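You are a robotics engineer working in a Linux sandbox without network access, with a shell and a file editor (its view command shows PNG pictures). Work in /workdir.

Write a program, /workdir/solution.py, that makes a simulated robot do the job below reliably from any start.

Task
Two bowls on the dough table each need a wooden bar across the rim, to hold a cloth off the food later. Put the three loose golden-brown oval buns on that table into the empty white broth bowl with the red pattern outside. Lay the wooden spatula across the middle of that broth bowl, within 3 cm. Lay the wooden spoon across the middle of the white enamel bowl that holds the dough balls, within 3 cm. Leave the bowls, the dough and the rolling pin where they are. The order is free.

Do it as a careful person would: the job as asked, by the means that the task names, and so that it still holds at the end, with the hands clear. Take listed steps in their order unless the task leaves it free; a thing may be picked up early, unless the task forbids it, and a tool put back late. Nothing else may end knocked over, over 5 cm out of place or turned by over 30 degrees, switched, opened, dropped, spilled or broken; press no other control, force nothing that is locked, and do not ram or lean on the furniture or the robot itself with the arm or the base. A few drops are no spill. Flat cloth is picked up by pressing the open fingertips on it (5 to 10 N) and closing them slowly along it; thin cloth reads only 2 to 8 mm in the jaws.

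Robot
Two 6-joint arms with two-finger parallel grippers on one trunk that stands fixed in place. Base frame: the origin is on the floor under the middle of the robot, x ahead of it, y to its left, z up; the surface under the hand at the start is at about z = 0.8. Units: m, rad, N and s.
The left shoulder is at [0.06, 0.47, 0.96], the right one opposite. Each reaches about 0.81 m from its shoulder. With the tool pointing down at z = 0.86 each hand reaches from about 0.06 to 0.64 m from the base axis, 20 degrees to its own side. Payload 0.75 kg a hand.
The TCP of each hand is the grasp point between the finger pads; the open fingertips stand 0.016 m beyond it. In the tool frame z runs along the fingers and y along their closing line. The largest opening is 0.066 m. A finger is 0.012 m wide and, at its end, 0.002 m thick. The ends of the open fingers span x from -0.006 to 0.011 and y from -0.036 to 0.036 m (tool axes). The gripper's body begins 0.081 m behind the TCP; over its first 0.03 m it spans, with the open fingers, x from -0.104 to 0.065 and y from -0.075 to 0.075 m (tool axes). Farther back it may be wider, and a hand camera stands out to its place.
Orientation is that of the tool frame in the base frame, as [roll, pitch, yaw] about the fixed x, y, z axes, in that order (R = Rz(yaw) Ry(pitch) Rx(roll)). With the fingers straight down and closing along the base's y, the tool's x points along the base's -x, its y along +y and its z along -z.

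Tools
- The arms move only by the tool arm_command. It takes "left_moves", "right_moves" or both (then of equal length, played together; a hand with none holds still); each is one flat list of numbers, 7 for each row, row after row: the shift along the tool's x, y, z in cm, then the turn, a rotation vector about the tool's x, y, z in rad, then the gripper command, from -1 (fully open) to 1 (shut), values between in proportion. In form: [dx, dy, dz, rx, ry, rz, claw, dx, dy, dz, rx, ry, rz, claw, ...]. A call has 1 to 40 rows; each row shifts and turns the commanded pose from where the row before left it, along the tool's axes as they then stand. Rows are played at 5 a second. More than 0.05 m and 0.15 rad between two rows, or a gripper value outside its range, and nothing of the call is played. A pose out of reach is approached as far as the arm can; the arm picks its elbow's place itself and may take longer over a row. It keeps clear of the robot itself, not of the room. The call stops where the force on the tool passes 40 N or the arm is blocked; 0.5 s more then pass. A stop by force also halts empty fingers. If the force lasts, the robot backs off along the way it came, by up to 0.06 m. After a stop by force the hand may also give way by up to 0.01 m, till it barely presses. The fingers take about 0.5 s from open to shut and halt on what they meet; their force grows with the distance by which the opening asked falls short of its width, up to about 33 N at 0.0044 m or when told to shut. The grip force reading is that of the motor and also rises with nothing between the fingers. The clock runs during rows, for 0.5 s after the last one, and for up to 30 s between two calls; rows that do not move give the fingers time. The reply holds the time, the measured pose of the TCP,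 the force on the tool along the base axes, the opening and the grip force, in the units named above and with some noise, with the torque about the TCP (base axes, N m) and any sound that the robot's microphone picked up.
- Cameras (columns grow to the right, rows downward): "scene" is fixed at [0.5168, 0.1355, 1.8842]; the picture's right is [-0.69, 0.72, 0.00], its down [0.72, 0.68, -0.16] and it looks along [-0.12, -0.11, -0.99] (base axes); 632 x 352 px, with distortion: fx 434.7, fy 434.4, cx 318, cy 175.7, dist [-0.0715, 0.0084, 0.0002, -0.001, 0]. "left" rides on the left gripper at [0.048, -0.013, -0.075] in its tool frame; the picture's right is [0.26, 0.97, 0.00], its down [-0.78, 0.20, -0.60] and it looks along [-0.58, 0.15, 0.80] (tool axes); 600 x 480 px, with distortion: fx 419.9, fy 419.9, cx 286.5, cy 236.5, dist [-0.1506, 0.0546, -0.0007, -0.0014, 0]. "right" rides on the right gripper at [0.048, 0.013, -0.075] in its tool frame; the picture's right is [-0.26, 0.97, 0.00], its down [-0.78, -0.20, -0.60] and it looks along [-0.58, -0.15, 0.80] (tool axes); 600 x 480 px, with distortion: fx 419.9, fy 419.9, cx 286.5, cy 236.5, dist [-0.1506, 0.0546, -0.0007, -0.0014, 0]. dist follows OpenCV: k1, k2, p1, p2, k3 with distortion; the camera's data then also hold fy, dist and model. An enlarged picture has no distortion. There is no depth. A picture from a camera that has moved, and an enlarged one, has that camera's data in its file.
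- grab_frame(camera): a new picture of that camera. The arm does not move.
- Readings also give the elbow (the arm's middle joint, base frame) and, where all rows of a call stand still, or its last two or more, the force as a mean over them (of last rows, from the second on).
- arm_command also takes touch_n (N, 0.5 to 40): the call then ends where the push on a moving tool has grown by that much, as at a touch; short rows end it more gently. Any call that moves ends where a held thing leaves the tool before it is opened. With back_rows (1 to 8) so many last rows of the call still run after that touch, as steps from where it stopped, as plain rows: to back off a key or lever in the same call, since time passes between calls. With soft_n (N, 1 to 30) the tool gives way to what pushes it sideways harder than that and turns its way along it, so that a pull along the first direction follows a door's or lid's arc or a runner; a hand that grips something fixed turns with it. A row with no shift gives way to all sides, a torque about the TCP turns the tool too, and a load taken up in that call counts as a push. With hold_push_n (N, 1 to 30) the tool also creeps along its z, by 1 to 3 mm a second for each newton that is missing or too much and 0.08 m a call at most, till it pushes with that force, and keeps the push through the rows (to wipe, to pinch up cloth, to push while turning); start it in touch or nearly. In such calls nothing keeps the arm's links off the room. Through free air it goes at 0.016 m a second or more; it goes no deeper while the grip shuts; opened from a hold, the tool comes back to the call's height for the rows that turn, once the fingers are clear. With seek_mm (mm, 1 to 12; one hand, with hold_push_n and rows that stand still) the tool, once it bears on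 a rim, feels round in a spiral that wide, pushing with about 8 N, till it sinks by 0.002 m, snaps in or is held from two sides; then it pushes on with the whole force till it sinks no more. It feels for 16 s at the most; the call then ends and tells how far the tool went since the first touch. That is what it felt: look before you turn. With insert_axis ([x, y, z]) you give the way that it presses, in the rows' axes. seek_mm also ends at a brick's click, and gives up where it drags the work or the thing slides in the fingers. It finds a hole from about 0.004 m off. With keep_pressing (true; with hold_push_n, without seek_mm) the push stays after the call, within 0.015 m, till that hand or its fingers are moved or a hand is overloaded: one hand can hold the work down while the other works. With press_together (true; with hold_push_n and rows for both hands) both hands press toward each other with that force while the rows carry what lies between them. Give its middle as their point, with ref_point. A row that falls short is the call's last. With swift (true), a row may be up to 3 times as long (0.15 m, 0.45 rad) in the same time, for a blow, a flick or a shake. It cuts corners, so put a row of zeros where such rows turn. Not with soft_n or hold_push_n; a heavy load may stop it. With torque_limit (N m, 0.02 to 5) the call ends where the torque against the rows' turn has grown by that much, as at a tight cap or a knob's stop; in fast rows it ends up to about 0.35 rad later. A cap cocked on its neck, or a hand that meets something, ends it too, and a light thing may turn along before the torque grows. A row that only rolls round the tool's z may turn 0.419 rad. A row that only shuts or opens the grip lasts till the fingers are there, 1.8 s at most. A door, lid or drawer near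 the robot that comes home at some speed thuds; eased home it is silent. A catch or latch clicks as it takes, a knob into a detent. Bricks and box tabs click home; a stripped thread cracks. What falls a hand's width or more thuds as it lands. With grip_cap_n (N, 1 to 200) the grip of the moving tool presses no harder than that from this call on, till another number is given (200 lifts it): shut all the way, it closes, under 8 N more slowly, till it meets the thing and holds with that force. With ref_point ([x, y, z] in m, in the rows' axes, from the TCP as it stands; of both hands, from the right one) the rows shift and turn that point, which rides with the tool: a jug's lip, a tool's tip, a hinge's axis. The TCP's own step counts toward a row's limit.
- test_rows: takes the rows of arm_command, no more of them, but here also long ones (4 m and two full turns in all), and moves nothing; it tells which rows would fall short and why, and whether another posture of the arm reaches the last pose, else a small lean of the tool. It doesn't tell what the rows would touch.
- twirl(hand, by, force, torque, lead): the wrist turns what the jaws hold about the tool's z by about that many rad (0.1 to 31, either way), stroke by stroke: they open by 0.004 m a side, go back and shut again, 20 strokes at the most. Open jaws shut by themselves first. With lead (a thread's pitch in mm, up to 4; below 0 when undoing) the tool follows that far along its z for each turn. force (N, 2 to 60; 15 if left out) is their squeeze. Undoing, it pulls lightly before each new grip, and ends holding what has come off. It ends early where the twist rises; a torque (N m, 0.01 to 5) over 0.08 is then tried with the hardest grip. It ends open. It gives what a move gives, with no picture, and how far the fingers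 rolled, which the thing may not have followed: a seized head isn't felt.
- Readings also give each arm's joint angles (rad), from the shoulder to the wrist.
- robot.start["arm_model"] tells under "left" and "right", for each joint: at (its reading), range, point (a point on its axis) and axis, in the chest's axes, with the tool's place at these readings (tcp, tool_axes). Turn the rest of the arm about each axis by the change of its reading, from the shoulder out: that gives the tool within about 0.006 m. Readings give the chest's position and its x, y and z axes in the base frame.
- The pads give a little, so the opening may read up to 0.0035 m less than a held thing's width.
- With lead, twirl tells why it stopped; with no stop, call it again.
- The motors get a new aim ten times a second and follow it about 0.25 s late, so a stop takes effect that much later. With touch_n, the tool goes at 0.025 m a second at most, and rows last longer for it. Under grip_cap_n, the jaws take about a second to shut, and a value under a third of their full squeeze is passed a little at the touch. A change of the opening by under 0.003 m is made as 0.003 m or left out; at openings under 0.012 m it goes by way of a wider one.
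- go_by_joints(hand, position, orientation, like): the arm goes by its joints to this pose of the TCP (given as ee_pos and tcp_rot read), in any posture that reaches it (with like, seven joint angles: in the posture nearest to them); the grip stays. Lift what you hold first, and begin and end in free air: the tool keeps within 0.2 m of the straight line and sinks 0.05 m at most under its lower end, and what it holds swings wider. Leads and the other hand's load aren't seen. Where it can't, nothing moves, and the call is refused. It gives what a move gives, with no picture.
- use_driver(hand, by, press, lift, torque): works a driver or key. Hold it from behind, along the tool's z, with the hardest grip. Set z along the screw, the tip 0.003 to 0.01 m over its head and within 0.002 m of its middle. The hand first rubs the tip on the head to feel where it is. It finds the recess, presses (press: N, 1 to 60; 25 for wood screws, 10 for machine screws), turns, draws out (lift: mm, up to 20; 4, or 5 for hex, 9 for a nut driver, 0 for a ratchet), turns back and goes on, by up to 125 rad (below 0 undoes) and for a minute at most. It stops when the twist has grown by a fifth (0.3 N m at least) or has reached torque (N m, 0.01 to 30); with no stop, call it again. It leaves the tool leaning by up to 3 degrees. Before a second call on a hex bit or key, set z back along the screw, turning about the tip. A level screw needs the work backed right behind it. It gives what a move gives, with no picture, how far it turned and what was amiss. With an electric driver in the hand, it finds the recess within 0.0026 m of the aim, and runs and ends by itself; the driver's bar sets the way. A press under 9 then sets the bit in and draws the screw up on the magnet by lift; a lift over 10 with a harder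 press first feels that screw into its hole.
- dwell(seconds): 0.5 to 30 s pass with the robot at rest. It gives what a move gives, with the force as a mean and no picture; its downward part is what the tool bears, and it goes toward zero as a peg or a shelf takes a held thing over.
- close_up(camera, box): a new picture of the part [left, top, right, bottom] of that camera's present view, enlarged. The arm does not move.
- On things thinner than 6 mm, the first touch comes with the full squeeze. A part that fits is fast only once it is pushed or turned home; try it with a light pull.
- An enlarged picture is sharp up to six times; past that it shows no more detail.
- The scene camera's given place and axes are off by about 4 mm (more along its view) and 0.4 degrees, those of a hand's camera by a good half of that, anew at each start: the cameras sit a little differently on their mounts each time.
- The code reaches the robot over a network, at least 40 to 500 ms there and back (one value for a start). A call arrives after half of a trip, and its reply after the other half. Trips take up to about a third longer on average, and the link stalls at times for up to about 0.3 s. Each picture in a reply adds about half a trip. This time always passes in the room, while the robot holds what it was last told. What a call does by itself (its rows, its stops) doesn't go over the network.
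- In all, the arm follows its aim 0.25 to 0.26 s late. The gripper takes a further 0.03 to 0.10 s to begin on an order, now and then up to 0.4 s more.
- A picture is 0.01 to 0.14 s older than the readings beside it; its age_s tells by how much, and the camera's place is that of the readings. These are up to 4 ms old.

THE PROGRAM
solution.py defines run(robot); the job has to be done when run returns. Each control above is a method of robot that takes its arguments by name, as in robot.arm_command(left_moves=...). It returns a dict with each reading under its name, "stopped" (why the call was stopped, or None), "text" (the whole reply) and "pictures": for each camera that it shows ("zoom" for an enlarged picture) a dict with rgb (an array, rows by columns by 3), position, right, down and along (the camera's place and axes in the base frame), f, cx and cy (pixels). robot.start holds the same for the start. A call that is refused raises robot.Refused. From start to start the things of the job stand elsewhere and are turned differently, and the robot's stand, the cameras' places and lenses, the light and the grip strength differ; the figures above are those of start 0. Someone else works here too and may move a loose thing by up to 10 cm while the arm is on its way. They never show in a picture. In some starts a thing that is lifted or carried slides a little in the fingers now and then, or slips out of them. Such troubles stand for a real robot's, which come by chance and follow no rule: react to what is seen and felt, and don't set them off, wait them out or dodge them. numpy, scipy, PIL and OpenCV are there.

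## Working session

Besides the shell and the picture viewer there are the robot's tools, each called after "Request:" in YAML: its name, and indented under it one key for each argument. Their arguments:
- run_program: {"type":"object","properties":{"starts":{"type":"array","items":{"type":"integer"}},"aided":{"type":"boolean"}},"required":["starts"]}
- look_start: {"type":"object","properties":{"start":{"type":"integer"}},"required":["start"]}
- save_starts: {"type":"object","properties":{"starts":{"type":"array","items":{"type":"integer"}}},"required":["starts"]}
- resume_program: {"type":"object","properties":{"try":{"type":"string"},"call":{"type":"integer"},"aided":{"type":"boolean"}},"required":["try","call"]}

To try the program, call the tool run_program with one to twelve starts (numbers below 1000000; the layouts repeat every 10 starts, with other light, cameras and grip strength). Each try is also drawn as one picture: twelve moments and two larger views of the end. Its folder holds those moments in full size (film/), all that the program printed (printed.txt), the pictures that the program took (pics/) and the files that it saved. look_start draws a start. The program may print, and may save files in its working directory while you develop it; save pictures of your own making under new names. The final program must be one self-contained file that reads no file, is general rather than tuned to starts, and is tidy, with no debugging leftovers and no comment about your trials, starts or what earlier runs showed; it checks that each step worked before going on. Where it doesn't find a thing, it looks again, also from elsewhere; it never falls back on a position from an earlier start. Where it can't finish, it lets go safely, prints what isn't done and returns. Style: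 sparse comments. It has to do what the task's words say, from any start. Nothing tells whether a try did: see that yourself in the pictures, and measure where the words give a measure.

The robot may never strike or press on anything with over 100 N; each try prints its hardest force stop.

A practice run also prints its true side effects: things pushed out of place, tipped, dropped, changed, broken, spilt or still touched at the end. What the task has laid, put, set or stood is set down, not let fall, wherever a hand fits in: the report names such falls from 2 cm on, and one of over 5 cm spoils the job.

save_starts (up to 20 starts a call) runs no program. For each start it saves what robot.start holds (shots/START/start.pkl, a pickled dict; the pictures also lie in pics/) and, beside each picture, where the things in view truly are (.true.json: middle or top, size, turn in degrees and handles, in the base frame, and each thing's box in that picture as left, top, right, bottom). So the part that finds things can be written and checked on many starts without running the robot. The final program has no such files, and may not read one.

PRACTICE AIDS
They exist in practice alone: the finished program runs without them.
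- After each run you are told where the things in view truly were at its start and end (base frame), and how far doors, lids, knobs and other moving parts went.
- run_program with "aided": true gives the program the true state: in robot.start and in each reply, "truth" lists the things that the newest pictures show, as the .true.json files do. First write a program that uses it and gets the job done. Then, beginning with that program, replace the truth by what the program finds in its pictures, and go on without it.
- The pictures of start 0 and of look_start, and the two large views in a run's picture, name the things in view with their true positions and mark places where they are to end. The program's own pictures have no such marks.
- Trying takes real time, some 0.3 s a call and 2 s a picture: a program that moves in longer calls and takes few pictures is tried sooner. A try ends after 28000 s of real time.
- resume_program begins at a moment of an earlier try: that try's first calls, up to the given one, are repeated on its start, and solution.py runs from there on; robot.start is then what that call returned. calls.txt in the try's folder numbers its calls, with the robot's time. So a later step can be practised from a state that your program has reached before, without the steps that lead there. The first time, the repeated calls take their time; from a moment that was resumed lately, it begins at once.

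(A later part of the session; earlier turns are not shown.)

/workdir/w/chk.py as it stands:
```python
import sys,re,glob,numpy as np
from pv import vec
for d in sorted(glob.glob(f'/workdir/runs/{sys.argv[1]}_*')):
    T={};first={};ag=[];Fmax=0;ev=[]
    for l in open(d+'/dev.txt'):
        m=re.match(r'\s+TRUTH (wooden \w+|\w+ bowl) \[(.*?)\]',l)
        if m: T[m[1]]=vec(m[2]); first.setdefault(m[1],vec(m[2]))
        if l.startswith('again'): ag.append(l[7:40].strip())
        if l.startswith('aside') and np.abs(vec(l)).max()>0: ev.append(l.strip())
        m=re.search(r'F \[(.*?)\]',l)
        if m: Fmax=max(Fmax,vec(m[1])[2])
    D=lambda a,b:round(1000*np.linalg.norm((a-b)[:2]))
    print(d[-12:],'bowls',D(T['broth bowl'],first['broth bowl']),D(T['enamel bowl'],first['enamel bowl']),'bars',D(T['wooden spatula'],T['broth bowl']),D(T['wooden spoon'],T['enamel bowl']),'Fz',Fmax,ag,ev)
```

```bash
cd /workdir/w && sed -n 450,860p ../solution.py; python3 -m pyflakes ../solution.py 2>&1 | head
```

```text
        self.least_width, self.taken_at = least_width, (self.place, self.axes)

    def release(self, extra):
        self.taken_at = None
        self.opening = min(OPEN, self.width + extra)
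        self.go(self.place, rest=2)
        self.rise(self.place + 0.07 * UP)

    def set_down(self, point, axes):
        self.rise(np.r_[self.place[:2], max(CARRY, self.place[2])])
        self.go(np.r_[point[:2], CARRY], axes, 0.12)
        self.sink(point + 0.02 * UP, axes)
        self.lower(point[2], 0.003, 0.002)
        self.release(0.02)

    def park(self):
        if self.parked:
            return
        if self.place[2] < 0.94:
            self.rise(np.r_[self.place[:2], 0.95] - 0.03 * heading(bearing(self.shoulder, self.place)), 0.15)
        sign = np.sign(self.shoulder[1])
        self.opening = OPEN
        self.go(self.shoulder + [0.07, -0.17 * sign, 0.1], tool_axes(-0.9 * sign, 0))
        self.parked = True

    def look(self):
        return View(self.job.robot.grab_frame(camera=self.side)["pictures"][self.side], self.job.offset)


# The job

class Job:
    def __init__(self, robot):
        self.robot, self.state = robot, robot.start
        self.offset, self.offsets = np.zeros(3), []
        self.hands = [Hand(self, "left"), Hand(self, "right")]
        self.scene = None
        self.bowls, self.utensils, self.attempts = {}, {}, []
        self.buns, self.bun_places, self.served = [], [], 0

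    def zoom(self, points, margin):
        """A close-up of the scene camera round these points."""
        corners = np.reshape(points, (-1, 1, 3)) + margin * np.array([heading(yaw) for yaw in degrees(0, 315, 45)])
        uv = self.scene.project(corners.reshape(-1, 3))
        low = np.clip(uv.min(0), 0, self.scene.size - 40)
        high = np.clip(uv.max(0), low + 40, self.scene.size)
        box = [int(x) for x in (*low, *high)]
        return View(self.robot.close_up(camera="scene", box=box)["pictures"]["zoom"])

    def other_views(self):
        """More looks at the table: close-ups, then the hand cameras from above."""
        for y in (-0.33, 0.0, 0.33):
            yield self.zoom(np.array([0.48, y, TABLE]), 0.28)
        for hand, share in product(self.hands, (0.25, 0.85)):
            hand.go(np.array([0.24, share * hand.shoulder[1], 1.06]), tool_axes(0, 0))
            view = hand.look()
            hand.park()
            yield view

    def survey(self):
        for hand in self.hands:
            hand.park()
        self.scene = View(self.robot.grab_frame(camera="scene")["pictures"]["scene"])
        for name in RIM:
            self.bowls[name] = self.find_bowl(name)
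        self.buns = self.loose_buns(self.scene)

    def find_bowl(self, name):
        for view in chain([self.scene], self.other_views()):
            pose, share = bowl_in(view, name)
            if share > 0.6:
                return pose[:3]
        raise Retry(f"the {name} is not in sight")

    def check_bowl(self, view, name):
        """Makes sure, by what the arm leaves visible of its rim, that the bowl still stands where it did."""
        old, old_share = fit(view, name, level(self.bowls[name]), 0.004, 0.004)
        pose, share = bowl_in(view, name, around(old, 0.12))
        if apart(pose, old) > 0.01 and share > old_share + 0.15:
            raise Retry(f"the {name} has been moved")

    def clearance(self, point, axes, opening):
        """The least gap between the gripper and the things round it, bar the one between its fingers."""
        points = point + gripper_points(opening) @ axes.T
        gaps = [bowl_gap(points, name, middle).min() for name, middle in self.bowls.items()]
        loose = [(bun[None, :3], BUN_HALF[0]) for bun in self.buns]
        loose += [(length_of(pose), HANDLE_RADIUS) for pose in self.utensils.values()]
        gaps += [cdist(points, spine).min() - radius for spine, radius in loose if apart(spine, point).min() > 0.016]
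        return min(gaps)

    def way_clear(self, points, gap):
        """The level shift that takes these points so far outside the bowls' rims."""
        shift = np.zeros(3)
        for name, bowl in self.bowls.items():
            near = min(points + shift, key=lambda point: apart(point, bowl))
            shift += pushed_out(near, bowl, RIM[name][0] + gap) - near
        return shift

    # Buns

    def loose_buns(self, view, area=AREA):
        """The buns outside the broth bowl that the camera looks down on steeply enough."""
        radius, top = RIM[BROTH]
        return [pose for pose, _ in bun_caps(view, area)
                if apart(pose, view.eye) < view.eye[2] - TABLE and apart(pose, self.bowls[BROTH]) > 0.06
                and apart(view.at_height(pose[:3], top), self.bowls[BROTH]) > radius]

    def plan_bun_grasp(self, hand, bun):
        plans = []
        for yaw, lean in product(degrees(-180, 172.5, 7.5), degrees(0, 35, 5)):
            axes = tool_axes(yaw, lean)
            point = np.r_[bun[:2], TABLE + BUN_HALF[2]] - 0.006 * axes[:, 2]
            cost = hand.strain(axes, point, point - 0.13 * axes[:, 2])
            if np.isfinite(cost):
                cost += np.sin(yaw - bun[5]) ** 2 + 2 * lean + 0.15 * abs(wrap(yaw - bearing(hand.shoulder, bun)))
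                cost += 150 * max(0.018 - self.clearance(point, axes, OPEN), 0)
                plans.append(Plan(cost, hand, point, axes))
        return cheapest(plans)

    def sight_bun(self, hand, guess, slack):
        """The bun's middle from the hand camera; its apparent size gives the distance."""
        view = hand.look()
        caps = bun_caps(view, around(guess, 0.08), 0.0005)
        if not caps:
            raise Retry("the bun is not where it was")
        pose, size = min(caps, key=lambda cap: apart(cap[0], guess))
        middle = view.eye + (pose[:3] - view.eye) / np.sqrt(np.nan_to_num(size, nan=1.0))
        if apart(middle, guess) > slack:
            raise Retry("the bun has been moved")
        return np.r_[middle[:2], guess[2]]

    def pick_bun(self, plan, bun):
        """Takes the bun; returns how far from its place in the scene the hand met it."""
        hand, axes, way = plan.hand, plan.axes, plan.axes[:, 2]
        middle = np.r_[bun[:2], TABLE + BUN_HALF[2]]
        hand.opening = OPEN
        hand.go(middle - 0.13 * way + 0.02 * axes[:, 0] + 0.02 * UP, axes)
        hand.sink(middle - 0.085 * way + 0.02 * axes[:, 0], axes, within=0.008)
        middle = self.sight_bun(hand, middle, 0.045)
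        hand.sink(middle - 0.045 * way + 0.005 * axes[:, 0], axes, within=0.004)
        middle = self.sight_bun(hand, middle, 0.014)
        point = middle - 0.006 * way - 0.002 * axes[:, 0]
        hand.sink(point + 0.014 * UP, axes, 0.06)
        hand.lower(point[2], 0.005)
        hand.take(BUN_GRIP_N, 0.022, 0.056)
        spot = hand.place + 0.04 * heading(bearing(hand.place, self.bowls[BROTH]))  # away from the table's edge
        spot += self.way_clear([spot], 0.045)
        hand.rise(np.r_[spot[:2], CARRY])
        return self.offset + np.r_[middle[:2] - bun[:2], 0]

    def carry_bun(self, hand, point, axes):
        """Level to over the point, round the bowl of dough rather than over it."""
        point, dough = np.r_[point[:2], CARRY], self.bowls[ENAMEL]
        path = np.linspace(hand.place, point, 21)
        near = path[apart(path, dough).argmin()]
        if apart(near, dough) < 0.145 and min(apart(near, hand.place), apart(near, point)) > 0.04:
            hand.go(pushed_out(near, dough, 0.155), speed=0.12)
        hand.go(point, axes, 0.12)

    def plan_serving(self, hand, filling):
        """The pose that sets the held bun lowest in the broth bowl and leaves room for the rest."""
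        bowl = np.r_[self.bowls[BROTH][:2], 0]
        ahead = bearing(hand.shoulder, bowl)
        spots = plane(around(0 * UP, 0.032), 0.0, 0.004).reshape(-1, 3)
        room = 0.5 * np.minimum(apart(spots, 0 * UP), 0.02) if filling.count < BUNS - 1 else 0.0
        plans = []
        for twist, lean in product(degrees(-75, 75, 15), degrees(0, 35, 5)):
            axes = tool_axes(ahead + twist, lean)
            back = -0.006 * axes[:, 2]
            load = bun_underside() @ turn(ahead + twist).T
            gripper = gripper_points(hand.width + 0.01) @ axes.T + back
            z = np.maximum((filling.height(spots[:, None] + load, 0.0) - load[:, 2]).max(1),
                           (filling.height(spots[:, None] + gripper, 0.005) - gripper[:, 2]).max(1))
            costs = 100 * (z - room) + lean + 0.2 * abs(twist)
            for k in np.argsort(costs)[:20]:
                point = bowl + spots[k] + z[k] * UP + back
                plans.append(Plan(costs[k] + hand.strain(axes, point, np.r_[point[:2], CARRY]), hand, point, axes))
        return cheapest(plans)

    def serve_bun(self, hand, filling):
        plan = self.plan_serving(hand, filling)
        if not plan:
            raise Retry("the broth bowl is out of reach")
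        top, z = RIM[BROTH][1], plan.point[2]
        self.carry_bun(hand, plan.point, plan.axes)
        hand.sink(np.r_[plan.point[:2], top + 0.028], plan.axes, within=0.004)
        self.check_bowl(self.zoom(self.bowls[BROTH], 0.2), BROTH)
        if hand.lower(top + 0.004, 0.008, 0.005):
            self.offsets.clear()
            raise Retry("something is in the way over the broth bowl")
        if not hand.lower(z + 0.02, 0.004, 0.002):
            hand.lower(z - 0.003, 0.003, 0.0017)
        hand.release(0.01)
        self.served += 1

    def pass_bun(self, giver, taker, bun):
        """Moves a bun toward where others lay, to a spot that both hands reach."""
        spots = [bun + share * (place - bun) + level([0.015, 0, 0])
                 for place, share in product(self.bun_places, (0.4, 0.6, 0.8, 1.0))]
        pairs = [[self.plan_bun_grasp(hand, spot) for hand in (giver, taker)] for spot in spots
                 if all(apart(spot, other) > 0.06 for other in self.buns)]
        pick = self.plan_bun_grasp(giver, bun)
        put = cheapest(give._replace(cost=give.cost + take.cost) for give, take in pairs if give and take)
        if not (pick and put):
            raise Retry("the bun is out of reach")
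        point = put.point + self.pick_bun(pick, bun) - self.offset
        self.carry_bun(giver, point, put.axes)
        giver.set_down(point, put.axes)

    def bun_step(self):
        """Serves one more bun; true when all are in the bowl."""
        filling = Filling(self.zoom(self.bowls[BROTH], 0.1), self.bowls[BROTH])
        if filling.count < BUNS and not self.buns:
            self.buns = next(filter(None, map(self.loose_buns, self.other_views())), [])
        if sum([filling.count == BUNS, self.served >= BUNS, not self.buns]) >= 2:
            return True
        if not self.buns:
            raise Retry("a bun is not in sight")
        self.bun_places = self.bun_places or self.buns
        hand, other = sorted(self.hands, key=lambda hand: apart(hand.shoulder, self.bowls[BROTH]))
        bun = min(self.buns, key=lambda pose: apart(pose, hand.shoulder))
        closer = self.loose_buns(self.zoom(bun[:3], 0.1), around(bun, 0.06))
        bun = min(closer, key=lambda pose: apart(pose, bun), default=bun)
        plan = self.plan_bun_grasp(hand, bun)
        if not plan:
            self.pass_bun(other, hand, bun)
            return False
        offset = self.pick_bun(plan, bun)
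        if np.linalg.norm(offset) < 0.032:
            self.offsets.append(offset)
            self.offset = np.median(self.offsets, axis=0)
        self.serve_bun(hand, filling)
        return False

    # Utensils

    def settle(self, view, pose, half_length):
        """The pose, as seen, put onto what bears it: the table, a bowl or both."""
        offsets = np.linspace(-half_length, half_length, 101)
        ground = np.full_like(offsets, TABLE)
        for name, (radius, top) in RIM.items():
            line = view.at_height(along(pose, offsets), top + HANDLE_RADIUS)
            inward = radius - apart(line, self.bowls[name])
            if inward.max() > 0.005 and np.median(view.sample(view.yellow, line[None, inward > 0.003])) > 0.25:
                ground[inward > 0] = CONTENTS
                ground[abs(inward) < 0.002] = top
        z, slope = rest_on(ground, offsets)
        return np.r_[view.at_height(pose[:3], z), 0, -np.arcsin(slope), pose[5]]

    def fit_utensil(self, view, name, guess):
        seen, _ = fit(view, name, guess, 0.015, 0.006, 0.04)
        fits = []
        for half_length in (HALF_LENGTH, HALF_LENGTH - 0.02):  # a tilted one looks shorter
            pose = self.settle(view, seen, half_length)
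            beside = {bowl: middle for bowl, middle in self.bowls.items()
                      if pose[2] < TABLE + 0.01 and apart(length_of(pose), middle).min() > 0.5 * RIM[bowl][0]}
            fits.append(fit(view.behind(beside), name, pose, 0.018, 0.006, 0.02))
        whole, short = fits
        return short if short[1] > whole[1] + 0.015 else whole

    def bars_in_sight(self):
        """Yields each wooden bar that is seen, fitted as either utensil."""
        found = []
        for view in chain([self.scene], self.other_views()):
            z = TABLE + (0.03 if view is self.scene else HANDLE_RADIUS)
            for guess in chain(*zip(*[sweep(view, name, z, count=4) for name in BOWL_OF])):
                if any(same_bar(guess, other) for other in found):
                    continue
                closer = self.zoom(length_of(guess), 0.05) if view is self.scene else view
                fits = {name: self.fit_utensil(closer, name, guess) for name in BOWL_OF}
                pose, share = max(fits.values(), key=lambda fitted: fitted[1])
                over_food = pose[2] > CONTENTS and any(apart(pose, bowl) < 0.03 for bowl in self.bowls.values())
                if share > (0.62 if over_food else 0.73) and not any(same_bar(pose, other) for other in found):
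                    found.append(pose)
                    yield fits

    def find_utensils(self):
        """Looks for both at once, since each is best told by the other."""
        bars = list(islice(self.bars_in_sight(), len(BOWL_OF)))
        names = max(permutations(BOWL_OF), key=lambda names: sum(bar[name][1] for name, bar in zip(names, bars)))
        self.utensils = {name: bar[name][0] for name, bar in zip(names, bars)}
        return True

    def lies_right(self, name):
        pose, bowl = self.utensils.get(name), self.bowls.get(BOWL_OF[name])
        return pose is not None and pose[2] > bowl[2] and apart(pose, bowl) < 0.022

    def plan_bar(self, name, pose):
        """The grasp on the handle, and the pose across the bowl to which it can bring the utensil."""
        bowl, grasp = self.bowls[BOWL_OF[name]], along(pose, GRASP)
        goals = []
        for yaw in degrees(-180, 175, 5):
            goal = level(bowl - HEAD_INWARD[name] * heading(yaw) + HANDLE_RADIUS * UP, yaw)
            gaps = [apart(length_of(goal), middle).min() - RIM[other][0]
                    for other, middle in self.bowls.items() if other != BOWL_OF[name]]
            gaps += [apart(length_of(goal)[:, None], length_of(other)).min()
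                     for kind, other in self.utensils.items() if kind != name]
            goals.append((goal, 0.3 * abs(wrap(yaw - pose[5])) + 30 * max(0.06 - min(gaps), 0)))
        plans = []
        for hand, flip, lean in product(self.hands, (np.pi, 0.0), degrees(-20, 40, 2.5)):
            grip = tool_axes(flip, lean)
            axes = frame(pose) @ grip
            point = grasp - 0.011 * axes[:, 2]
            cost = hand.strain(axes, point, np.r_[point[:2], BAR_CARRY], point - 0.13 * axes[:, 2])
            if np.isfinite(cost) and -axes[2, 2] > 0.7:
                cost += abs(lean) + 150 * max(0.012 - self.clearance(point, axes, 0.045), 0)
                for goal, goal_cost in goals:
                    lay_axes = frame(goal) @ grip
                    strain = hand.strain(lay_axes, along(goal, GRASP) + 0.04 * UP - 0.011 * lay_axes[:, 2])
                    plans.append(BarPlan(cost + goal_cost + strain, hand, axes, goal))
        return cheapest(plans)

    def sight_handle(self, hand, guess, pose, slack):
        middle, clear = handle_near(hand.look(), guess, pose)
        if clear < 0.27 or apart(middle, guess) > slack:
            raise Retry("the handle is not where it was")
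        return middle

    def pick_utensil(self, name, plan, pose):
        """Takes the utensil; returns the way from the grasped point to the TCP."""
        hand, axes, way, grasp = plan.hand, plan.axes, plan.axes[:, 2], along(pose, GRASP)
        hand.opening = 0.045
        hand.go(grasp - 0.13 * way + 0.03 * UP, axes)
        hand.sink(grasp - 0.08 * way, axes, within=0.008)
        grasp = self.sight_handle(hand, grasp, pose, 0.05)
        hand.sink(grasp - 0.045 * way, axes, within=0.004)
        grasp = self.sight_handle(hand, grasp, pose, 0.012)
        point = grasp - 0.011 * way - 0.003 * axes[:, 0]
        hand.sink(point + 0.014 * UP, axes, 0.06)
        hand.lower(point[2] - 0.007)
        hand.take(200, 0.004, 0.02)
        held = hand.place - grasp
        aside = self.way_clear(grasp + (outline(name)[0] - [GRASP, 0, 0]) @ frame(pose).T, 0.022)
        if pose[2] < TABLE + 0.01 and aside.any():  # a rim may overhang it
            hand.taken_at = hand.place + aside, axes
            hand.rise(hand.place + aside, 0.05)
        hand.rise(np.r_[hand.place[:2], BAR_CARRY])
        return held

    def lay(self, name, plan, pose, held):
        hand, bowl = plan.hand, BOWL_OF[name]
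        spin = frame(plan.goal) @ frame(pose).T
        axes, point = spin @ plan.axes, along(plan.goal, GRASP) + spin @ held
        hand.go(np.r_[point[:2], BAR_CARRY], axes, 0.12)
        hand.sink(point + 0.028 * UP, axes, within=0.004)
        view = self.zoom(self.bowls[bowl], 0.24)
        self.check_bowl(view, bowl)
        expected = plan.goal + level(hand.place - point)
        near, near_share = fit(view, name, expected, 0.009, 0.03, 0.1)
        far, far_share = fit(view, name, expected, 0.09, 0.03, 0.1)
        seen, share = (far, far_share) if far_share > near_share + 0.04 else (near, near_share)
        if share > 0.53:
            point = point + (expected - seen)[:3]
        hand.sink(point + 0.022 * UP, axes, 0.06)
        hand.lower(point[2] - 0.012, 0.003)
        hand.release(0.028)

    def bar_step(self):
        """Lays one more utensil; true when both lie right."""
        self.find_utensils()
        wanting = [name for name in BOWL_OF if not self.lies_right(name)]
        if not wanting:
            return True
        name = min(wanting, key=self.attempts.count)
        self.attempts.append(name)
        if name not in self.utensils:
            raise Retry(f"the {name} is not in sight")
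        pose = self.utensils[name]
        plan = self.plan_bar(name, pose)
        if not plan:
            raise Retry(f"the {name} is out of reach")
        self.lay(name, plan, pose, self.pick_utensil(name, plan, pose))
        return False

    # The whole

    def let_go(self):
        for hand in self.hands:
            if hand.taken_at:
                hand.set_down(*hand.taken_at)
            elif hand.opening == 0:
                hand.release(0.03)

    def repeat(self, times, step):
        """Runs a step, each time with empty hands and a fresh look, until it reports success."""
        for _ in range(times):
            try:
                self.let_go()
                self.survey()
                if step():
                    return True
            except (Retry, self.robot.Refused) as why:
                print("again:", why)
        return False

    def work(self):
        self.repeat(2, self.find_utensils)
        left = [] if self.repeat(12, self.bun_step) else ["buns"]
        if not self.repeat(12, self.bar_step):
            self.repeat(3, self.find_utensils)
            left += [name for name in BOWL_OF if not self.lies_right(name)]
        print("Not done: " + ", ".join(left) if left else "Done.")


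def run(robot):
    Job(robot).work()
python3.13: No module named pyflakes
```

```bash
cd /workdir/w && python3 chk.py 025 | head -60; ls /workdir/runs | tail -15
```

```text
025_start530 bowls 0 0 bars 6 3 Fz 15.6 ['the handle is not where it was'] []
025_start531 bowls 0 0 bars 5 2 Fz 19.7 [] []
025_start532 bowls 2 0 bars 7 7 Fz 18.9 ['the handle is not where it was'] []
025_start533 bowls 8 0 bars 9 8 Fz 15.3 ['it slipped out of the fingers', 'it slipped out of the fingers'] []
025_start534 bowls 2 0 bars 4 2 Fz 16.8 [] []
025_start535 bowls 0 0 bars 7 4 Fz 20.8 [] []
025_start536 bowls 0 0 bars 11 7 Fz 16.3 [] []
025_start537 bowls 0 0 bars 7 3 Fz 20.3 [] []
025_start538 bowls 0 0 bars 9 5 Fz 18.1 [] []
025_start539 bowls 7 0 bars 7 9 Fz 15.3 [] []
025_start545 bowls 0 0 bars 5 7 Fz 17.9 [] []
025_start548 bowls 1 0 bars 8 8 Fz 22.4 [] []
022_start428
023_start316
024_start315
025_start530
025_start531
025_start532
025_start533
025_start534
025_start535
025_start536
025_start537
025_start538
025_start539
025_start545
025_start548
```

```bash
cd /workdir/w && cp ../solution.py final_v15.py && md5sum ../solution.py && python3 - <<'E'
import ast,re
s=open('/workdir/solution.py').read()
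t=ast.parse(s)
names=set()
for n in ast.walk(t):
    if isinstance(n,(ast.FunctionDef,ast.ClassDef)): names.add(n.name)
    if isinstance(n,ast.Name) and isinstance(n.ctx,ast.Store): names.add(n.id)
    if isinstance(n,ast.Attribute) and isinstance(n.ctx,ast.Store): names.add(n.attr)
    if isinstance(n,ast.alias): names.add((n.asname or n.name).split('.')[0])
    if isinstance(n,ast.arg): names.add(n.arg)
print([n for n in names if len(re.findall(r'\b'+n+r'\b',s))<2])
print(re.findall(r'truth|open\(|pickle|import os',s))
E
```

```text
05dfcc791dbc10c102abe83f16b3878a  ../solution.py
[]
[]
```

Request:
run_program:
  starts: [1000,1001,1002,1003,1004,1005,1006,1007,1008,1009,1013,1018]
  aided: false

```text
start 1000: the program ran to its end; ended at 243 s after 205 calls; force stops 0; side effects: none; picture: runs/026_start1000/film.png
truly, at the start (base frame, m): baursak middle [0.321, 0.209, 0.814], turned -10.0 degrees; broth bowl middle [0.5, 0.16, 0.836], turned 90.0 degrees; baursak middle [0.366, 0.0, 0.814], turned -35.0 degrees; baursak middle [0.373, 0.066, 0.814], turned 1.0 degrees; wooden spoon middle [0.444, -0.303, 0.808], turned -180.0 degrees; enamel bowl middle [0.53, -0.06, 0.835], turned 90.0 degrees; wooden spatula middle [0.412, 0.32, 0.806], turned -180.0 degrees; chilled dough ball middle [0.487, -0.085, 0.821], turned 90.0 degrees; chilled dough ball middle [0.53, -0.025, 0.82], turned 90.0 degrees; chilled dough ball middle [0.573, -0.085, 0.822], turned 90.0 degrees; rolling pin middle [0.625, 0.24, 0.824], turned -90.0 degrees
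truly, at the end (base frame, m): baursak middle [0.513, 0.147, 0.822], turned -10.0 degrees; broth bowl middle [0.5, 0.16, 0.836], turned 90.0 degrees; baursak middle [0.508, 0.187, 0.826], turned -93.0 degrees; baursak middle [0.475, 0.167, 0.826], turned 90.0 degrees; wooden spoon middle [0.537, -0.059, 0.878], turned -169.0 degrees; enamel bowl middle [0.53, -0.06, 0.835], turned 90.0 degrees; wooden spatula middle [0.504, 0.159, 0.877], turned 180.0 degrees
truly, parts that move: dough roller crank turns from 0 (shut) to 360 (open) degrees: -0 at the start, -0 to -0 on the way, -0 at the end; wafer iron switch turns from -12 (shut) to 12 (open) degrees: -12 at the start, -12 to -12 on the way, -12 at the end
Done.

start 1001: the program ran to its end; ended at 330 s after 214 calls; force stops 0; side effects: none; picture: runs/026_start1001/film.png
truly, at the start (base frame, m): baursak middle [0.349, 0.148, 0.814], turned 155.0 degrees; broth bowl middle [0.519, 0.222, 0.836], turned 170.0 degrees; baursak middle [0.422, -0.046, 0.814], turned -31.0 degrees; baursak middle [0.381, 0.065, 0.814], turned -121.0 degrees; wooden spoon middle [0.442, -0.259, 0.808], turned 180.0 degrees; enamel bowl middle [0.58, -0.06, 0.835], turned 90.0 degrees; wooden spatula middle [0.438, 0.415, 0.806], turned -180.0 degrees; chilled dough ball middle [0.537, -0.085, 0.821], turned 90.0 degrees; chilled dough ball middle [0.58, -0.025, 0.82], turned 90.0 degrees; chilled dough ball middle [0.623, -0.085, 0.822], turned 90.0 degrees; rolling pin middle [0.675, 0.24, 0.824], turned -90.0 degrees
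truly, at the end (base frame, m): baursak middle [0.524, 0.212, 0.822], turned 145.0 degrees; broth bowl middle [0.519, 0.222, 0.836], turned 170.0 degrees; baursak middle [0.533, 0.246, 0.834], turned 54.0 degrees; baursak middle [0.492, 0.235, 0.834], turned -32.0 degrees; wooden spoon middle [0.583, -0.057, 0.878], turned -162.0 degrees; enamel bowl middle [0.58, -0.06, 0.835], turned 90.0 degrees; wooden spatula middle [0.526, 0.222, 0.877], turned -175.0 degrees
truly, parts that move: rusk mill crank turns from 0 (shut) to 360 (open) degrees: 0 at the start, 0 to 0 on the way, 0 at the end; wafer iron switch turns from -12 (shut) to 12 (open) degrees: -12 at the start, -12 to -12 on the way, -12 at the end; dough roller crank turns from 0 (shut) to 360 (open) degrees: -0 at the start, -0 to -0 on the way, -0 at the end
again: the handle is not where it was
Done.

start 1002: the program ran to its end; ended at 315 s after 231 calls; force stops 0; side effects: none; picture: runs/026_start1002/film.png
truly, at the start (base frame, m): baursak middle [0.335, 0.154, 0.814], turned 95.0 degrees; broth bowl middle [0.493, 0.142, 0.836], turned 179.0 degrees; baursak middle [0.312, -0.144, 0.814], turned 69.0 degrees; baursak middle [0.338, 0.057, 0.814], turned 4.0 degrees; wooden spoon middle [0.45, -0.353, 0.808], turned -180.0 degrees; enamel bowl middle [0.53, -0.06, 0.835], turned 90.0 degrees; wooden spatula middle [0.422, 0.313, 0.806], turned -180.0 degrees; chilled dough ball middle [0.487, -0.085, 0.821], turned 90.0 degrees; chilled dough ball middle [0.53, -0.025, 0.82], turned 90.0 degrees; chilled dough ball middle [0.573, -0.085, 0.822], turned 90.0 degrees; rolling pin middle [0.625, 0.24, 0.824], turned -90.0 degrees
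truly, at the end (base frame, m): baursak middle [0.506, 0.123, 0.823], turned 17.0 degrees; broth bowl middle [0.493, 0.141, 0.836], turned 178.0 degrees; baursak middle [0.516, 0.16, 0.83], turned -173.0 degrees; baursak middle [0.478, 0.152, 0.824], turned 78.0 degrees; wooden spoon middle [0.537, -0.056, 0.878], turned -165.0 degrees; enamel bowl middle [0.53, -0.06, 0.835], turned 90.0 degrees; wooden spatula middle [0.499, 0.139, 0.877], turned 179.0 degrees
truly, parts that move: rusk mill crank turns from 0 (shut) to 360 (open) degrees: 0 at the start, 0 to 0 on the way, 0 at the end; dough roller crank turns from 0 (shut) to 360 (open) degrees: -0 at the start, -0 to -0 on the way, -0 at the end; wafer iron switch turns from -12 (shut) to 12 (open) degrees: -12 at the start, -12 to -12 on the way, -12 at the end; kitchen scale tare button slides from 0 (shut) to 2 (open) mm: -0 at the start, -0 to -0 on the way, -0 at the end
again: the handle is not where it was
Done.

start 1003: the program ran to its end; ended at 235 s after 206 calls; force stops 0; side effects: none; picture: runs/026_start1003/film.png
truly, at the start (base frame, m): baursak middle [0.389, 0.261, 0.814], turned 155.0 degrees; broth bowl middle [0.54, 0.21, 0.836], turned 7.0 degrees; baursak middle [0.355, 0.03, 0.814], turned 6.0 degrees; baursak middle [0.403, 0.139, 0.814], turned 35.0 degrees; wooden spoon middle [0.45, -0.283, 0.808], turned -180.0 degrees; enamel bowl middle [0.58, -0.01, 0.835], turned 90.0 degrees; wooden spatula middle [0.486, 0.455, 0.806], turned -180.0 degrees; chilled dough ball middle [0.537, -0.035, 0.821], turned 90.0 degrees; chilled dough ball middle [0.58, 0.025, 0.82], turned 90.0 degrees; chilled dough ball middle [0.623, -0.035, 0.822], turned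 90.0 degrees
truly, at the end (base frame, m): baursak middle [0.538, 0.197, 0.822], turned 140.0 degrees; broth bowl middle [0.536, 0.21, 0.836], turned 3.0 degrees; baursak middle [0.561, 0.227, 0.833], turned 45.0 degrees; baursak middle [0.51, 0.227, 0.834], turned -31.0 degrees; wooden spoon middle [0.592, -0.001, 0.878], turned -154.0 degrees; enamel bowl middle [0.58, -0.01, 0.835], turned 90.0 degrees; wooden spatula middle [0.541, 0.209, 0.877], turned 179.0 degrees
truly, parts that move: wafer iron switch turns from -12 (shut) to 12 (open) degrees: -12 at the start, -12 to -12 on the way, -12 at the end; dough roller crank turns from 0 (shut) to 360 (open) degrees: -0 at the start, -0 to -0 on the way, -0 at the end
Done.

start 1004: the program ran to its end; ended at 235 s after 203 calls; force stops 0; side effects: none; picture: runs/026_start1004/film.png
truly, at the start (base frame, m): baursak middle [0.405, 0.182, 0.814], turned -14.0 degrees; broth bowl middle [0.55, 0.11, 0.836], turned 90.0 degrees; baursak middle [0.34, 0.049, 0.814], turned 90.0 degrees; baursak middle [0.357, 0.115, 0.814], turned -172.0 degrees; wooden spoon middle [0.587, -0.39, 0.808], turned 180.0 degrees; enamel bowl middle [0.58, -0.11, 0.835], turned 90.0 degrees; wooden spatula middle [0.47, 0.311, 0.806], turned -180.0 degrees; chilled dough ball middle [0.537, -0.135, 0.821], turned 90.0 degrees; chilled dough ball middle [0.58, -0.075, 0.82], turned 90.0 degrees; chilled dough ball middle [0.623, -0.135, 0.822], turned 90.0 degrees
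truly, at the end (base frame, m): baursak middle [0.557, 0.089, 0.824], turned -63.0 degrees; broth bowl middle [0.544, 0.107, 0.836], turned 84.0 degrees; baursak middle [0.554, 0.128, 0.831], turned -164.0 degrees; baursak middle [0.522, 0.115, 0.823], turned 117.0 degrees; wooden spoon middle [0.582, -0.111, 0.878], turned -175.0 degrees; enamel bowl middle [0.58, -0.11, 0.835], turned 90.0 degrees; wooden spatula middle [0.549, 0.103, 0.877], turned 177.0 degrees
truly, parts that move: rusk mill crank turns from 0 (shut) to 360 (open) degrees: 0 at the start, 0 to 0 on the way, 0 at the end; wafer iron switch turns from -12 (shut) to 12 (open) degrees: -12 at the start, -12 to -12 on the way, -12 at the end; wafer iron lid turns from 0 (shut) to 100 (open) degrees: -0 at the start, -0 to -0 on the way, -0 at the end; dough roller crank turns from 0 (shut) to 360 (open) degrees: -0 at the start, -0 to -0 on the way, -0 at the end
Done.

start 1005: the program ran to its end; ended at 281 s after 225 calls; force stops 0; side effects: none; picture: runs/026_start1005/film.png
truly, at the start (base frame, m): baursak middle [0.328, 0.182, 0.814], turned -44.0 degrees; broth bowl middle [0.499, 0.172, 0.836], turned -175.0 degrees; baursak middle [0.325, -0.095, 0.814], turned -96.0 degrees; baursak middle [0.351, 0.102, 0.814], turned -27.0 degrees; wooden spoon middle [0.438, -0.248, 0.808], turned 180.0 degrees; enamel bowl middle [0.53, -0.06, 0.835], turned 90.0 degrees; wooden spatula middle [0.44, 0.332, 0.806], turned -180.0 degrees; chilled dough ball middle [0.487, -0.085, 0.821], turned 90.0 degrees; chilled dough ball middle [0.53, -0.025, 0.82], turned 90.0 degrees; chilled dough ball middle [0.573, -0.085, 0.822], turned 90.0 degrees; rolling pin middle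 [0.625, 0.24, 0.824], turned -90.0 degrees
truly, at the end (base frame, m): baursak middle [0.515, 0.163, 0.822], turned -16.0 degrees; broth bowl middle [0.499, 0.172, 0.836], turned -175.0 degrees; baursak middle [0.473, 0.155, 0.828], turned 16.0 degrees; baursak middle [0.48, 0.191, 0.825], turned -10.0 degrees; wooden spoon middle [0.534, -0.057, 0.878], turned -169.0 degrees; enamel bowl middle [0.53, -0.06, 0.835], turned 90.0 degrees; wooden spatula middle [0.504, 0.168, 0.877], turned 174.0 degrees
truly, parts that move: rusk mill crank turns from 0 (shut) to 360 (open) degrees: 0 at the start, 0 to 0 on the way, 0 at the end; wafer iron switch turns from -12 (shut) to 12 (open) degrees: -12 at the start, -12 to -12 on the way, -12 at the end; dough roller crank turns from 0 (shut) to 360 (open) degrees: -0 at the start, -0 to -0 on the way, -0 at the end
again: the handle is not where it was
Done.

start 1006: the program ran to its end; ended at 284 s after 208 calls; force stops 0; side effects: none; picture: runs/026_start1006/film.png
truly, at the start (base frame, m): baursak middle [0.323, 0.166, 0.814], turned -169.0 degrees; broth bowl middle [0.5, 0.11, 0.836], turned 90.0 degrees; baursak middle [0.311, -0.054, 0.814], turned 3.0 degrees; baursak middle [0.347, 0.04, 0.814], turned -88.0 degrees; wooden spoon middle [0.412, -0.298, 0.808], turned -180.0 degrees; enamel bowl middle [0.53, -0.11, 0.835], turned 90.0 degrees; wooden spatula middle [0.42, 0.316, 0.806], turned -180.0 degrees; chilled dough ball middle [0.487, -0.135, 0.821], turned 90.0 degrees; rolling pin middle [0.625, 0.19, 0.824], turned -90.0 degrees; chilled dough ball middle [0.53, -0.075, 0.82], turned 90.0 degrees; chilled dough ball middle [0.573, -0.135, 0.822], turned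 90.0 degrees
truly, at the end (base frame, m): baursak middle [0.514, 0.093, 0.823], turned 166.0 degrees; broth bowl middle [0.5, 0.11, 0.836], turned 90.0 degrees; baursak middle [0.472, 0.103, 0.828], turned 34.0 degrees; baursak middle [0.5, 0.133, 0.824], turned -48.0 degrees; wooden spoon middle [0.534, -0.108, 0.878], turned -178.0 degrees; enamel bowl middle [0.53, -0.11, 0.835], turned 90.0 degrees; wooden spatula middle [0.507, 0.107, 0.877], turned 180.0 degrees
truly, parts that move: rusk mill crank turns from 0 (shut) to 360 (open) degrees: 0 at the start, 0 to 0 on the way, 0 at the end; wafer iron switch turns from -12 (shut) to 12 (open) degrees: -12 at the start, -12 to -12 on the way, -12 at the end; dough roller crank turns from 0 (shut) to 360 (open) degrees: -0 at the start, -0 to -0 on the way, -0 at the end
Done.

start 1007: the program ran to its end; ended at 256 s after 215 calls; force stops 0; side effects: none; picture: runs/026_start1007/film.png
truly, at the start (base frame, m): baursak middle [0.369, 0.216, 0.814], turned -79.0 degrees; broth bowl middle [0.542, 0.209, 0.836], turned 180.0 degrees; baursak middle [0.417, -0.049, 0.814], turned -139.0 degrees; baursak middle [0.392, 0.141, 0.814], turned 166.0 degrees; wooden spoon middle [0.445, -0.211, 0.808], turned -180.0 degrees; enamel bowl middle [0.58, -0.01, 0.835], turned 90.0 degrees; wooden spatula middle [0.435, 0.413, 0.806], turned -180.0 degrees; chilled dough ball middle [0.537, -0.035, 0.821], turned 90.0 degrees; chilled dough ball middle [0.58, 0.025, 0.82], turned 90.0 degrees; chilled dough ball middle [0.623, -0.035, 0.822], turned 90.0 degrees
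truly, at the end (base frame, m): baursak middle [0.554, 0.197, 0.822], turned -36.0 degrees; broth bowl middle [0.541, 0.209, 0.836], turned 179.0 degrees; baursak middle [0.514, 0.194, 0.83], turned -88.0 degrees; baursak middle [0.528, 0.231, 0.825], turned 155.0 degrees; wooden spoon middle [0.583, -0.004, 0.878], turned -152.0 degrees; enamel bowl middle [0.58, -0.01, 0.835], turned 90.0 degrees; wooden spatula middle [0.547, 0.212, 0.877], turned -179.0 degrees
truly, parts that move: wafer iron switch turns from -12 (shut) to 12 (open) degrees: -12 at the start, -12 to -12 on the way, -12 at the end; dough roller crank turns from 0 (shut) to 360 (open) degrees: -0 at the start, -0 to -0 on the way, -0 at the end
again: the handle is not where it was
Done.

start 1008: the program ran to its end; ended at 246 s after 213 calls; force stops 0; side effects: none; picture: runs/026_start1008/film.png
truly, at the start (base frame, m): baursak middle [0.35, 0.146, 0.814], turned 5.0 degrees; broth bowl middle [0.55, 0.21, 0.836], turned 90.0 degrees; baursak middle [0.43, -0.014, 0.814], turned -85.0 degrees; baursak middle [0.427, 0.255, 0.814], turned 84.0 degrees; wooden spoon middle [0.48, -0.307, 0.808], turned 180.0 degrees; enamel bowl middle [0.58, -0.01, 0.835], turned 90.0 degrees; wooden spatula middle [0.444, 0.331, 0.806], turned -180.0 degrees; chilled dough ball middle [0.537, -0.035, 0.821], turned 90.0 degrees; rolling pin middle [0.675, 0.29, 0.824], turned -90.0 degrees; chilled dough ball middle [0.58, 0.025, 0.82], turned 90.0 degrees; chilled dough ball middle [0.623, -0.035, 0.822], turned 90.0 degrees; rusk middle [0.71, 0.551, 0.813], turned 0.0 degrees; rusk middle [0.685, 0.594, 0.813], turned -120.0 degrees; saucer middle [0.71, 0.58, 0.809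], turned -90.0 degrees
truly, at the end (base frame, m): baursak middle [0.533, 0.229, 0.825], turned -18.0 degrees; broth bowl middle [0.549, 0.211, 0.836], turned 91.0 degrees; baursak middle [0.538, 0.192, 0.83], turned -83.0 degrees; baursak middle [0.57, 0.208, 0.822], turned 96.0 degrees; wooden spoon middle [0.58, -0.007, 0.878], turned -149.0 degrees; enamel bowl middle [0.58, -0.01, 0.835], turned 90.0 degrees; wooden spatula middle [0.556, 0.208, 0.877], turned -179.0 degrees
truly, parts that move: dough roller crank turns from 0 (shut) to 360 (open) degrees: -0 at the start, -0 to -0 on the way, -0 at the end; wafer iron switch turns from -12 (shut) to 12 (open) degrees: -12 at the start, -12 to -12 on the way, -12 at the end
again: the handle is not where it was
Done.

start 1009: the program ran to its end; ended at 347 s after 245 calls; force stops 0; side effects: none; picture: runs/026_start1009/film.png
truly, at the start (base frame, m): baursak middle [0.411, 0.176, 0.814], turned 42.0 degrees; broth bowl middle [0.55, 0.16, 0.836], turned 90.0 degrees; baursak middle [0.416, -0.1, 0.814], turned -54.0 degrees; baursak middle [0.403, 0.086, 0.814], turned 151.0 degrees; wooden spoon middle [0.475, -0.229, 0.808], turned 180.0 degrees; enamel bowl middle [0.58, -0.06, 0.835], turned 90.0 degrees; wooden spatula middle [0.46, 0.407, 0.806], turned -180.0 degrees; chilled dough ball middle [0.537, -0.085, 0.821], turned 90.0 degrees; chilled dough ball middle [0.58, -0.025, 0.82], turned 90.0 degrees; rolling pin middle [0.675, 0.24, 0.824], turned -90.0 degrees; chilled dough ball middle [0.623, -0.085, 0.822], turned 90.0 degrees
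truly, at the end (base frame, m): baursak middle [0.562, 0.147, 0.823], turned 0.0 degrees; broth bowl middle [0.546, 0.16, 0.836], turned 94.0 degrees; baursak middle [0.55, 0.186, 0.829], turned -84.0 degrees; baursak middle [0.521, 0.162, 0.825], turned 153.0 degrees; wooden spoon middle [0.585, -0.053, 0.878], turned -152.0 degrees; enamel bowl middle [0.58, -0.06, 0.835], turned 90.0 degrees; wooden spatula middle [0.555, 0.159, 0.877], turned -177.0 degrees
truly, parts that move: rusk mill crank turns from 0 (shut) to 360 (open) degrees: 0 at the start, 0 to 0 on the way, 0 at the end; wafer iron switch turns from -12 (shut) to 12 (open) degrees: -12 at the start, -12 to -12 on the way, -12 at the end; dough roller crank turns from 0 (shut) to 360 (open) degrees: -0 at the start, -0 to -0 on the way, -0 at the end
again: it slipped out of the fingers
Done.

start 1013: the program ran to its end; ended at 298 s after 268 calls; force stops 0; side effects: none; picture: runs/026_start1013/film.png
truly, at the start (base frame, m): baursak middle [0.389, 0.261, 0.814], turned 155.0 degrees; broth bowl middle [0.54, 0.21, 0.836], turned 7.0 degrees; baursak middle [0.355, 0.03, 0.814], turned 6.0 degrees; baursak middle [0.403, 0.139, 0.814], turned 35.0 degrees; wooden spoon middle [0.45, -0.283, 0.808], turned -180.0 degrees; enamel bowl middle [0.58, -0.01, 0.835], turned 90.0 degrees; wooden spatula middle [0.486, 0.455, 0.806], turned -180.0 degrees; chilled dough ball middle [0.537, -0.035, 0.821], turned 90.0 degrees; rolling pin middle [0.675, 0.29, 0.824], turned -90.0 degrees; chilled dough ball middle [0.58, 0.025, 0.82], turned 90.0 degrees; chilled dough ball middle [0.623, -0.035, 0.822], turned 90.0 degrees; rusk middle [0.71, 0.552, 0.813], turned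 0.0 degrees; rusk middle [0.685, 0.595, 0.813], turned -120.0 degrees
truly, at the end (base frame, m): baursak middle [0.554, 0.197, 0.823], turned 137.0 degrees; broth bowl middle [0.537, 0.208, 0.836], turned 2.0 degrees; baursak middle [0.514, 0.193, 0.831], turned 38.0 degrees; baursak middle [0.524, 0.231, 0.826], turned -28.0 degrees; wooden spoon middle [0.63, 0.033, 0.868], turned -156.0 degrees; enamel bowl middle [0.58, -0.01, 0.835], turned 90.0 degrees; wooden spatula middle [0.542, 0.203, 0.877], turned 174.0 degrees
truly, parts that move: rusk mill crank turns from 0 (shut) to 360 (open) degrees: 0 at the start, 0 to 0 on the way, 0 at the end; wafer iron switch turns from -12 (shut) to 12 (open) degrees: -12 at the start, -12 to -12 on the way, -12 at the end
again: the spoon is out of reach
again: the spoon is out of reach
again: the spoon is out of reach
again: the spoon is out of reach
again: the spoon is out of reach
again: the spoon is out of reach
again: the spoon is out of reach
again: the spoon is out of reach
again: the spoon is out of reach
again: the spoon is out of reach
Not done: spoon

start 1018: the program ran to its end; ended at 260 s after 213 calls; force stops 0; side effects: none; picture: runs/026_start1018/film.png
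truly, at the start (base frame, m): baursak middle [0.35, 0.146, 0.814], turned 5.0 degrees; broth bowl middle [0.55, 0.21, 0.836], turned 90.0 degrees; baursak middle [0.43, -0.014, 0.814], turned -85.0 degrees; baursak middle [0.427, 0.255, 0.814], turned 84.0 degrees; wooden spoon middle [0.48, -0.307, 0.808], turned 180.0 degrees; enamel bowl middle [0.58, -0.01, 0.835], turned 90.0 degrees; wooden spatula middle [0.444, 0.331, 0.806], turned -180.0 degrees; chilled dough ball middle [0.537, -0.035, 0.821], turned 90.0 degrees; chilled dough ball middle [0.58, 0.025, 0.82], turned 90.0 degrees; chilled dough ball middle [0.623, -0.035, 0.822], turned 90.0 degrees; rolling pin middle [0.675, 0.29, 0.824], turned -90.0 degrees
truly, at the end (base frame, m): baursak middle [0.528, 0.202, 0.828], turned -44.0 degrees; broth bowl middle [0.551, 0.211, 0.836], turned 91.0 degrees; baursak middle [0.537, 0.242, 0.835], turned -115.0 degrees; baursak middle [0.562, 0.214, 0.822], turned 106.0 degrees; wooden spoon middle [0.583, -0.004, 0.878], turned -145.0 degrees; enamel bowl middle [0.58, -0.01, 0.835], turned 90.0 degrees; wooden spatula middle [0.562, 0.211, 0.877], turned 175.0 degrees
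truly, parts that move: wafer iron switch turns from -12 (shut) to 12 (open) degrees: -12 at the start, -12 to -12 on the way, -12 at the end
again: the handle is not where it was
Done.
```

View /workdir/runs/026_start1013/film.png

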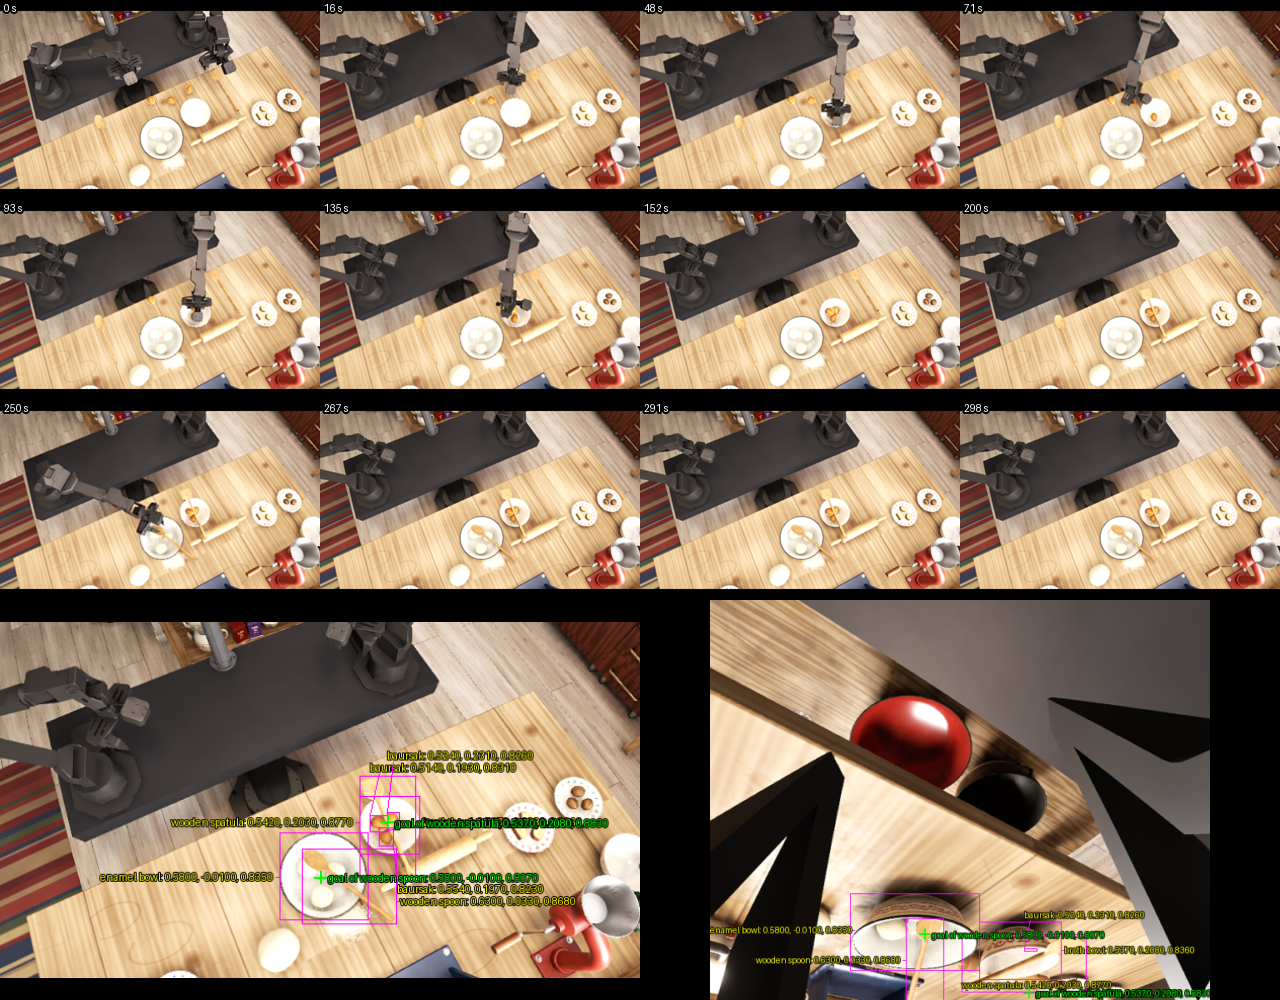

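```bash
cd /workdir/runs/026_start1013; ls; ls pics | grep png | tr '\n' ' '; sed -n 175,225p calls.txt | cut -c1-260; cat ../../w/pv.py
```

```text
calls.txt
film
film.png
pics
printed.txt
solution.py
000_left.png 000_right.png 000_scene.png 004_scene.png 005_zoom.png 006_zoom.png 007_scene.png 008_zoom.png 009_zoom.png 012_left.png 015_left.png 028_zoom.png 059_scene.png 060_zoom.png 061_zoom.png 065_left.png 067_left.png 081_zoom.png 104_scene.png 105_zoom.png 106_zoom.png 109_left.png 112_left.png 126_zoom.png 149_scene.png 150_zoom.png 151_scene.png 152_zoom.png 153_zoom.png 157_left.png 159_left.png 177_zoom.png 196_scene.png 197_zoom.png 198_zoom.png 199_zoom.png 200_zoom.png 203_right.png 206_right.png 224_zoom.png 245_scene.png 246_zoom.png 247_zoom.png 248_zoom.png 249_zoom.png 250_scene.png 251_zoom.png 252_zoom.png 253_zoom.png 254_zoom.png 255_scene.png 256_zoom.png 257_zoom.png 258_zoom.png 259_zoom.png 260_scene.png 261_zoom.png 262_zoom.png 263_zoom.png 264_zoom.png 265_scene.png 266_zoom.png 267_zoom.png 268_zoom.png 269_zoom.png 270_scene.png 271_zoom.png 272_zoom.png 273_zoom.png 274_zoom.png 275_scene.png 276_zoom.png 277_zoom.png 278_zoom.png 279_zoom.png 280_scene.png 281_zoom.png 282_zoom.png 283_zoom.png 284_zoom.png 285_scene.png 286_zoom.png 287_zoom.png 288_zoom.png 289_zoom.png 290_scene.png 291_zoom.png 292_zoom.png 293_zoom.png 294_zoom.png 295_scene.png 296_zoom.png 297_zoom.png 298_zoom.png 299_zoom.png 175 209.2 s arm_command
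176 209.4 s grab_frame
177 210.7 s arm_command
178 210.8 s grab_frame
179 212.2 s arm_command
180 213.0 s arm_command
181 213.8 s arm_command
182 214.7 s arm_command
183 215.5 s arm_command
184 216.4 s arm_command
185 217.2 s arm_command
186 218.0 s arm_command
187 218.9 s arm_command
188 219.7 s arm_command
189 220.6 s arm_command
190 224.6 s arm_command
191 226.8 s arm_command
192 227.7 s arm_command
193 231.9 s arm_command
194 232.8 s arm_command
195 232.9 s close_up
196 234.6 s arm_command
197 235.4 s arm_command
198 236.3 s arm_command
199 237.1 s arm_command
200 237.9 s arm_command
201 238.8 s arm_command
202 239.6 s arm_command
203 240.5 s arm_command
204 241.3 s arm_command
205 242.1 s arm_command
206 243.0 s arm_command
207 243.8 s arm_command
208 244.7 s arm_command
209 245.5 s arm_command
210 247.4 s arm_command
211 249.3 s arm_command
212 250.1 s arm_command
213 254.3 s arm_command
214 254.5 s grab_frame
215 257.1 s close_up
216 257.5 s close_up
217 257.8 s close_up
218 258.2 s close_up
219 258.6 s grab_frame
220 261.4 s close_up
221 261.7 s close_up
222 262.1 s close_up
223 262.5 s close_up
224 262.9 s grab_frame
225 265.8 s close_up
import json,glob,cv2,numpy as np,re,importlib,sys
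import main as M
from lib import grid,save
np.set_printoptions(precision=4,suppress=True,linewidth=200,legacy='1.25')
def pics(run): return sorted(glob.glob(f'/workdir/runs/{run}/pics/*.png'))
def load(f):
    p=json.load(open(f[:-4]+'.json')); p['rgb']=cv2.imread(f)[:,:,::-1].copy(); return p
def bycall(run):
    """dev.txt lines that follow each picture call, with the picture's file"""
    L=open(f'/workdir/runs/{run}/dev.txt').read().split('\n'); F=[f for f in pics(run) if '/000_' not in f]; out=[]
    for l in L:
        if re.match(r'\s+#\d+ (grab_frame|close_up)',l): out.append([F[len(out)],int(l.split()[0][1:]),[]])
        elif out: out[-1][2].append(l)
    return out
def draw(im,v,name,pose,e=None):
    P,_=M.outline(name); uv=v.project(P@M.frame(pose).T+pose[:3])
    if e is None: e=M.evidence(v,name,pose[None])[0]
    for u,x in zip(uv,e):
        if np.abs(u).max()<5000: cv2.circle(im,tuple(int(round(a)) for a in u),2,(0,0,255) if np.isnan(x) else (0,200,0) if x>0.4 else (255,0,0),-1)
def vec(s): return np.array([float(x) for x in re.findall(r'-?\d+\.?\d*(?:e-?\d+)?',s)])
def small(im,w=400,h=320):
    k=min(w/im.shape[1],h/im.shape[0]); r=cv2.resize(im,None,fx=k,fy=k,interpolation=cv2.INTER_AREA); o=np.zeros((h,w,3),np.uint8); o[:r.shape[0],:r.shape[1]]=r[:h,:w]; return o
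```

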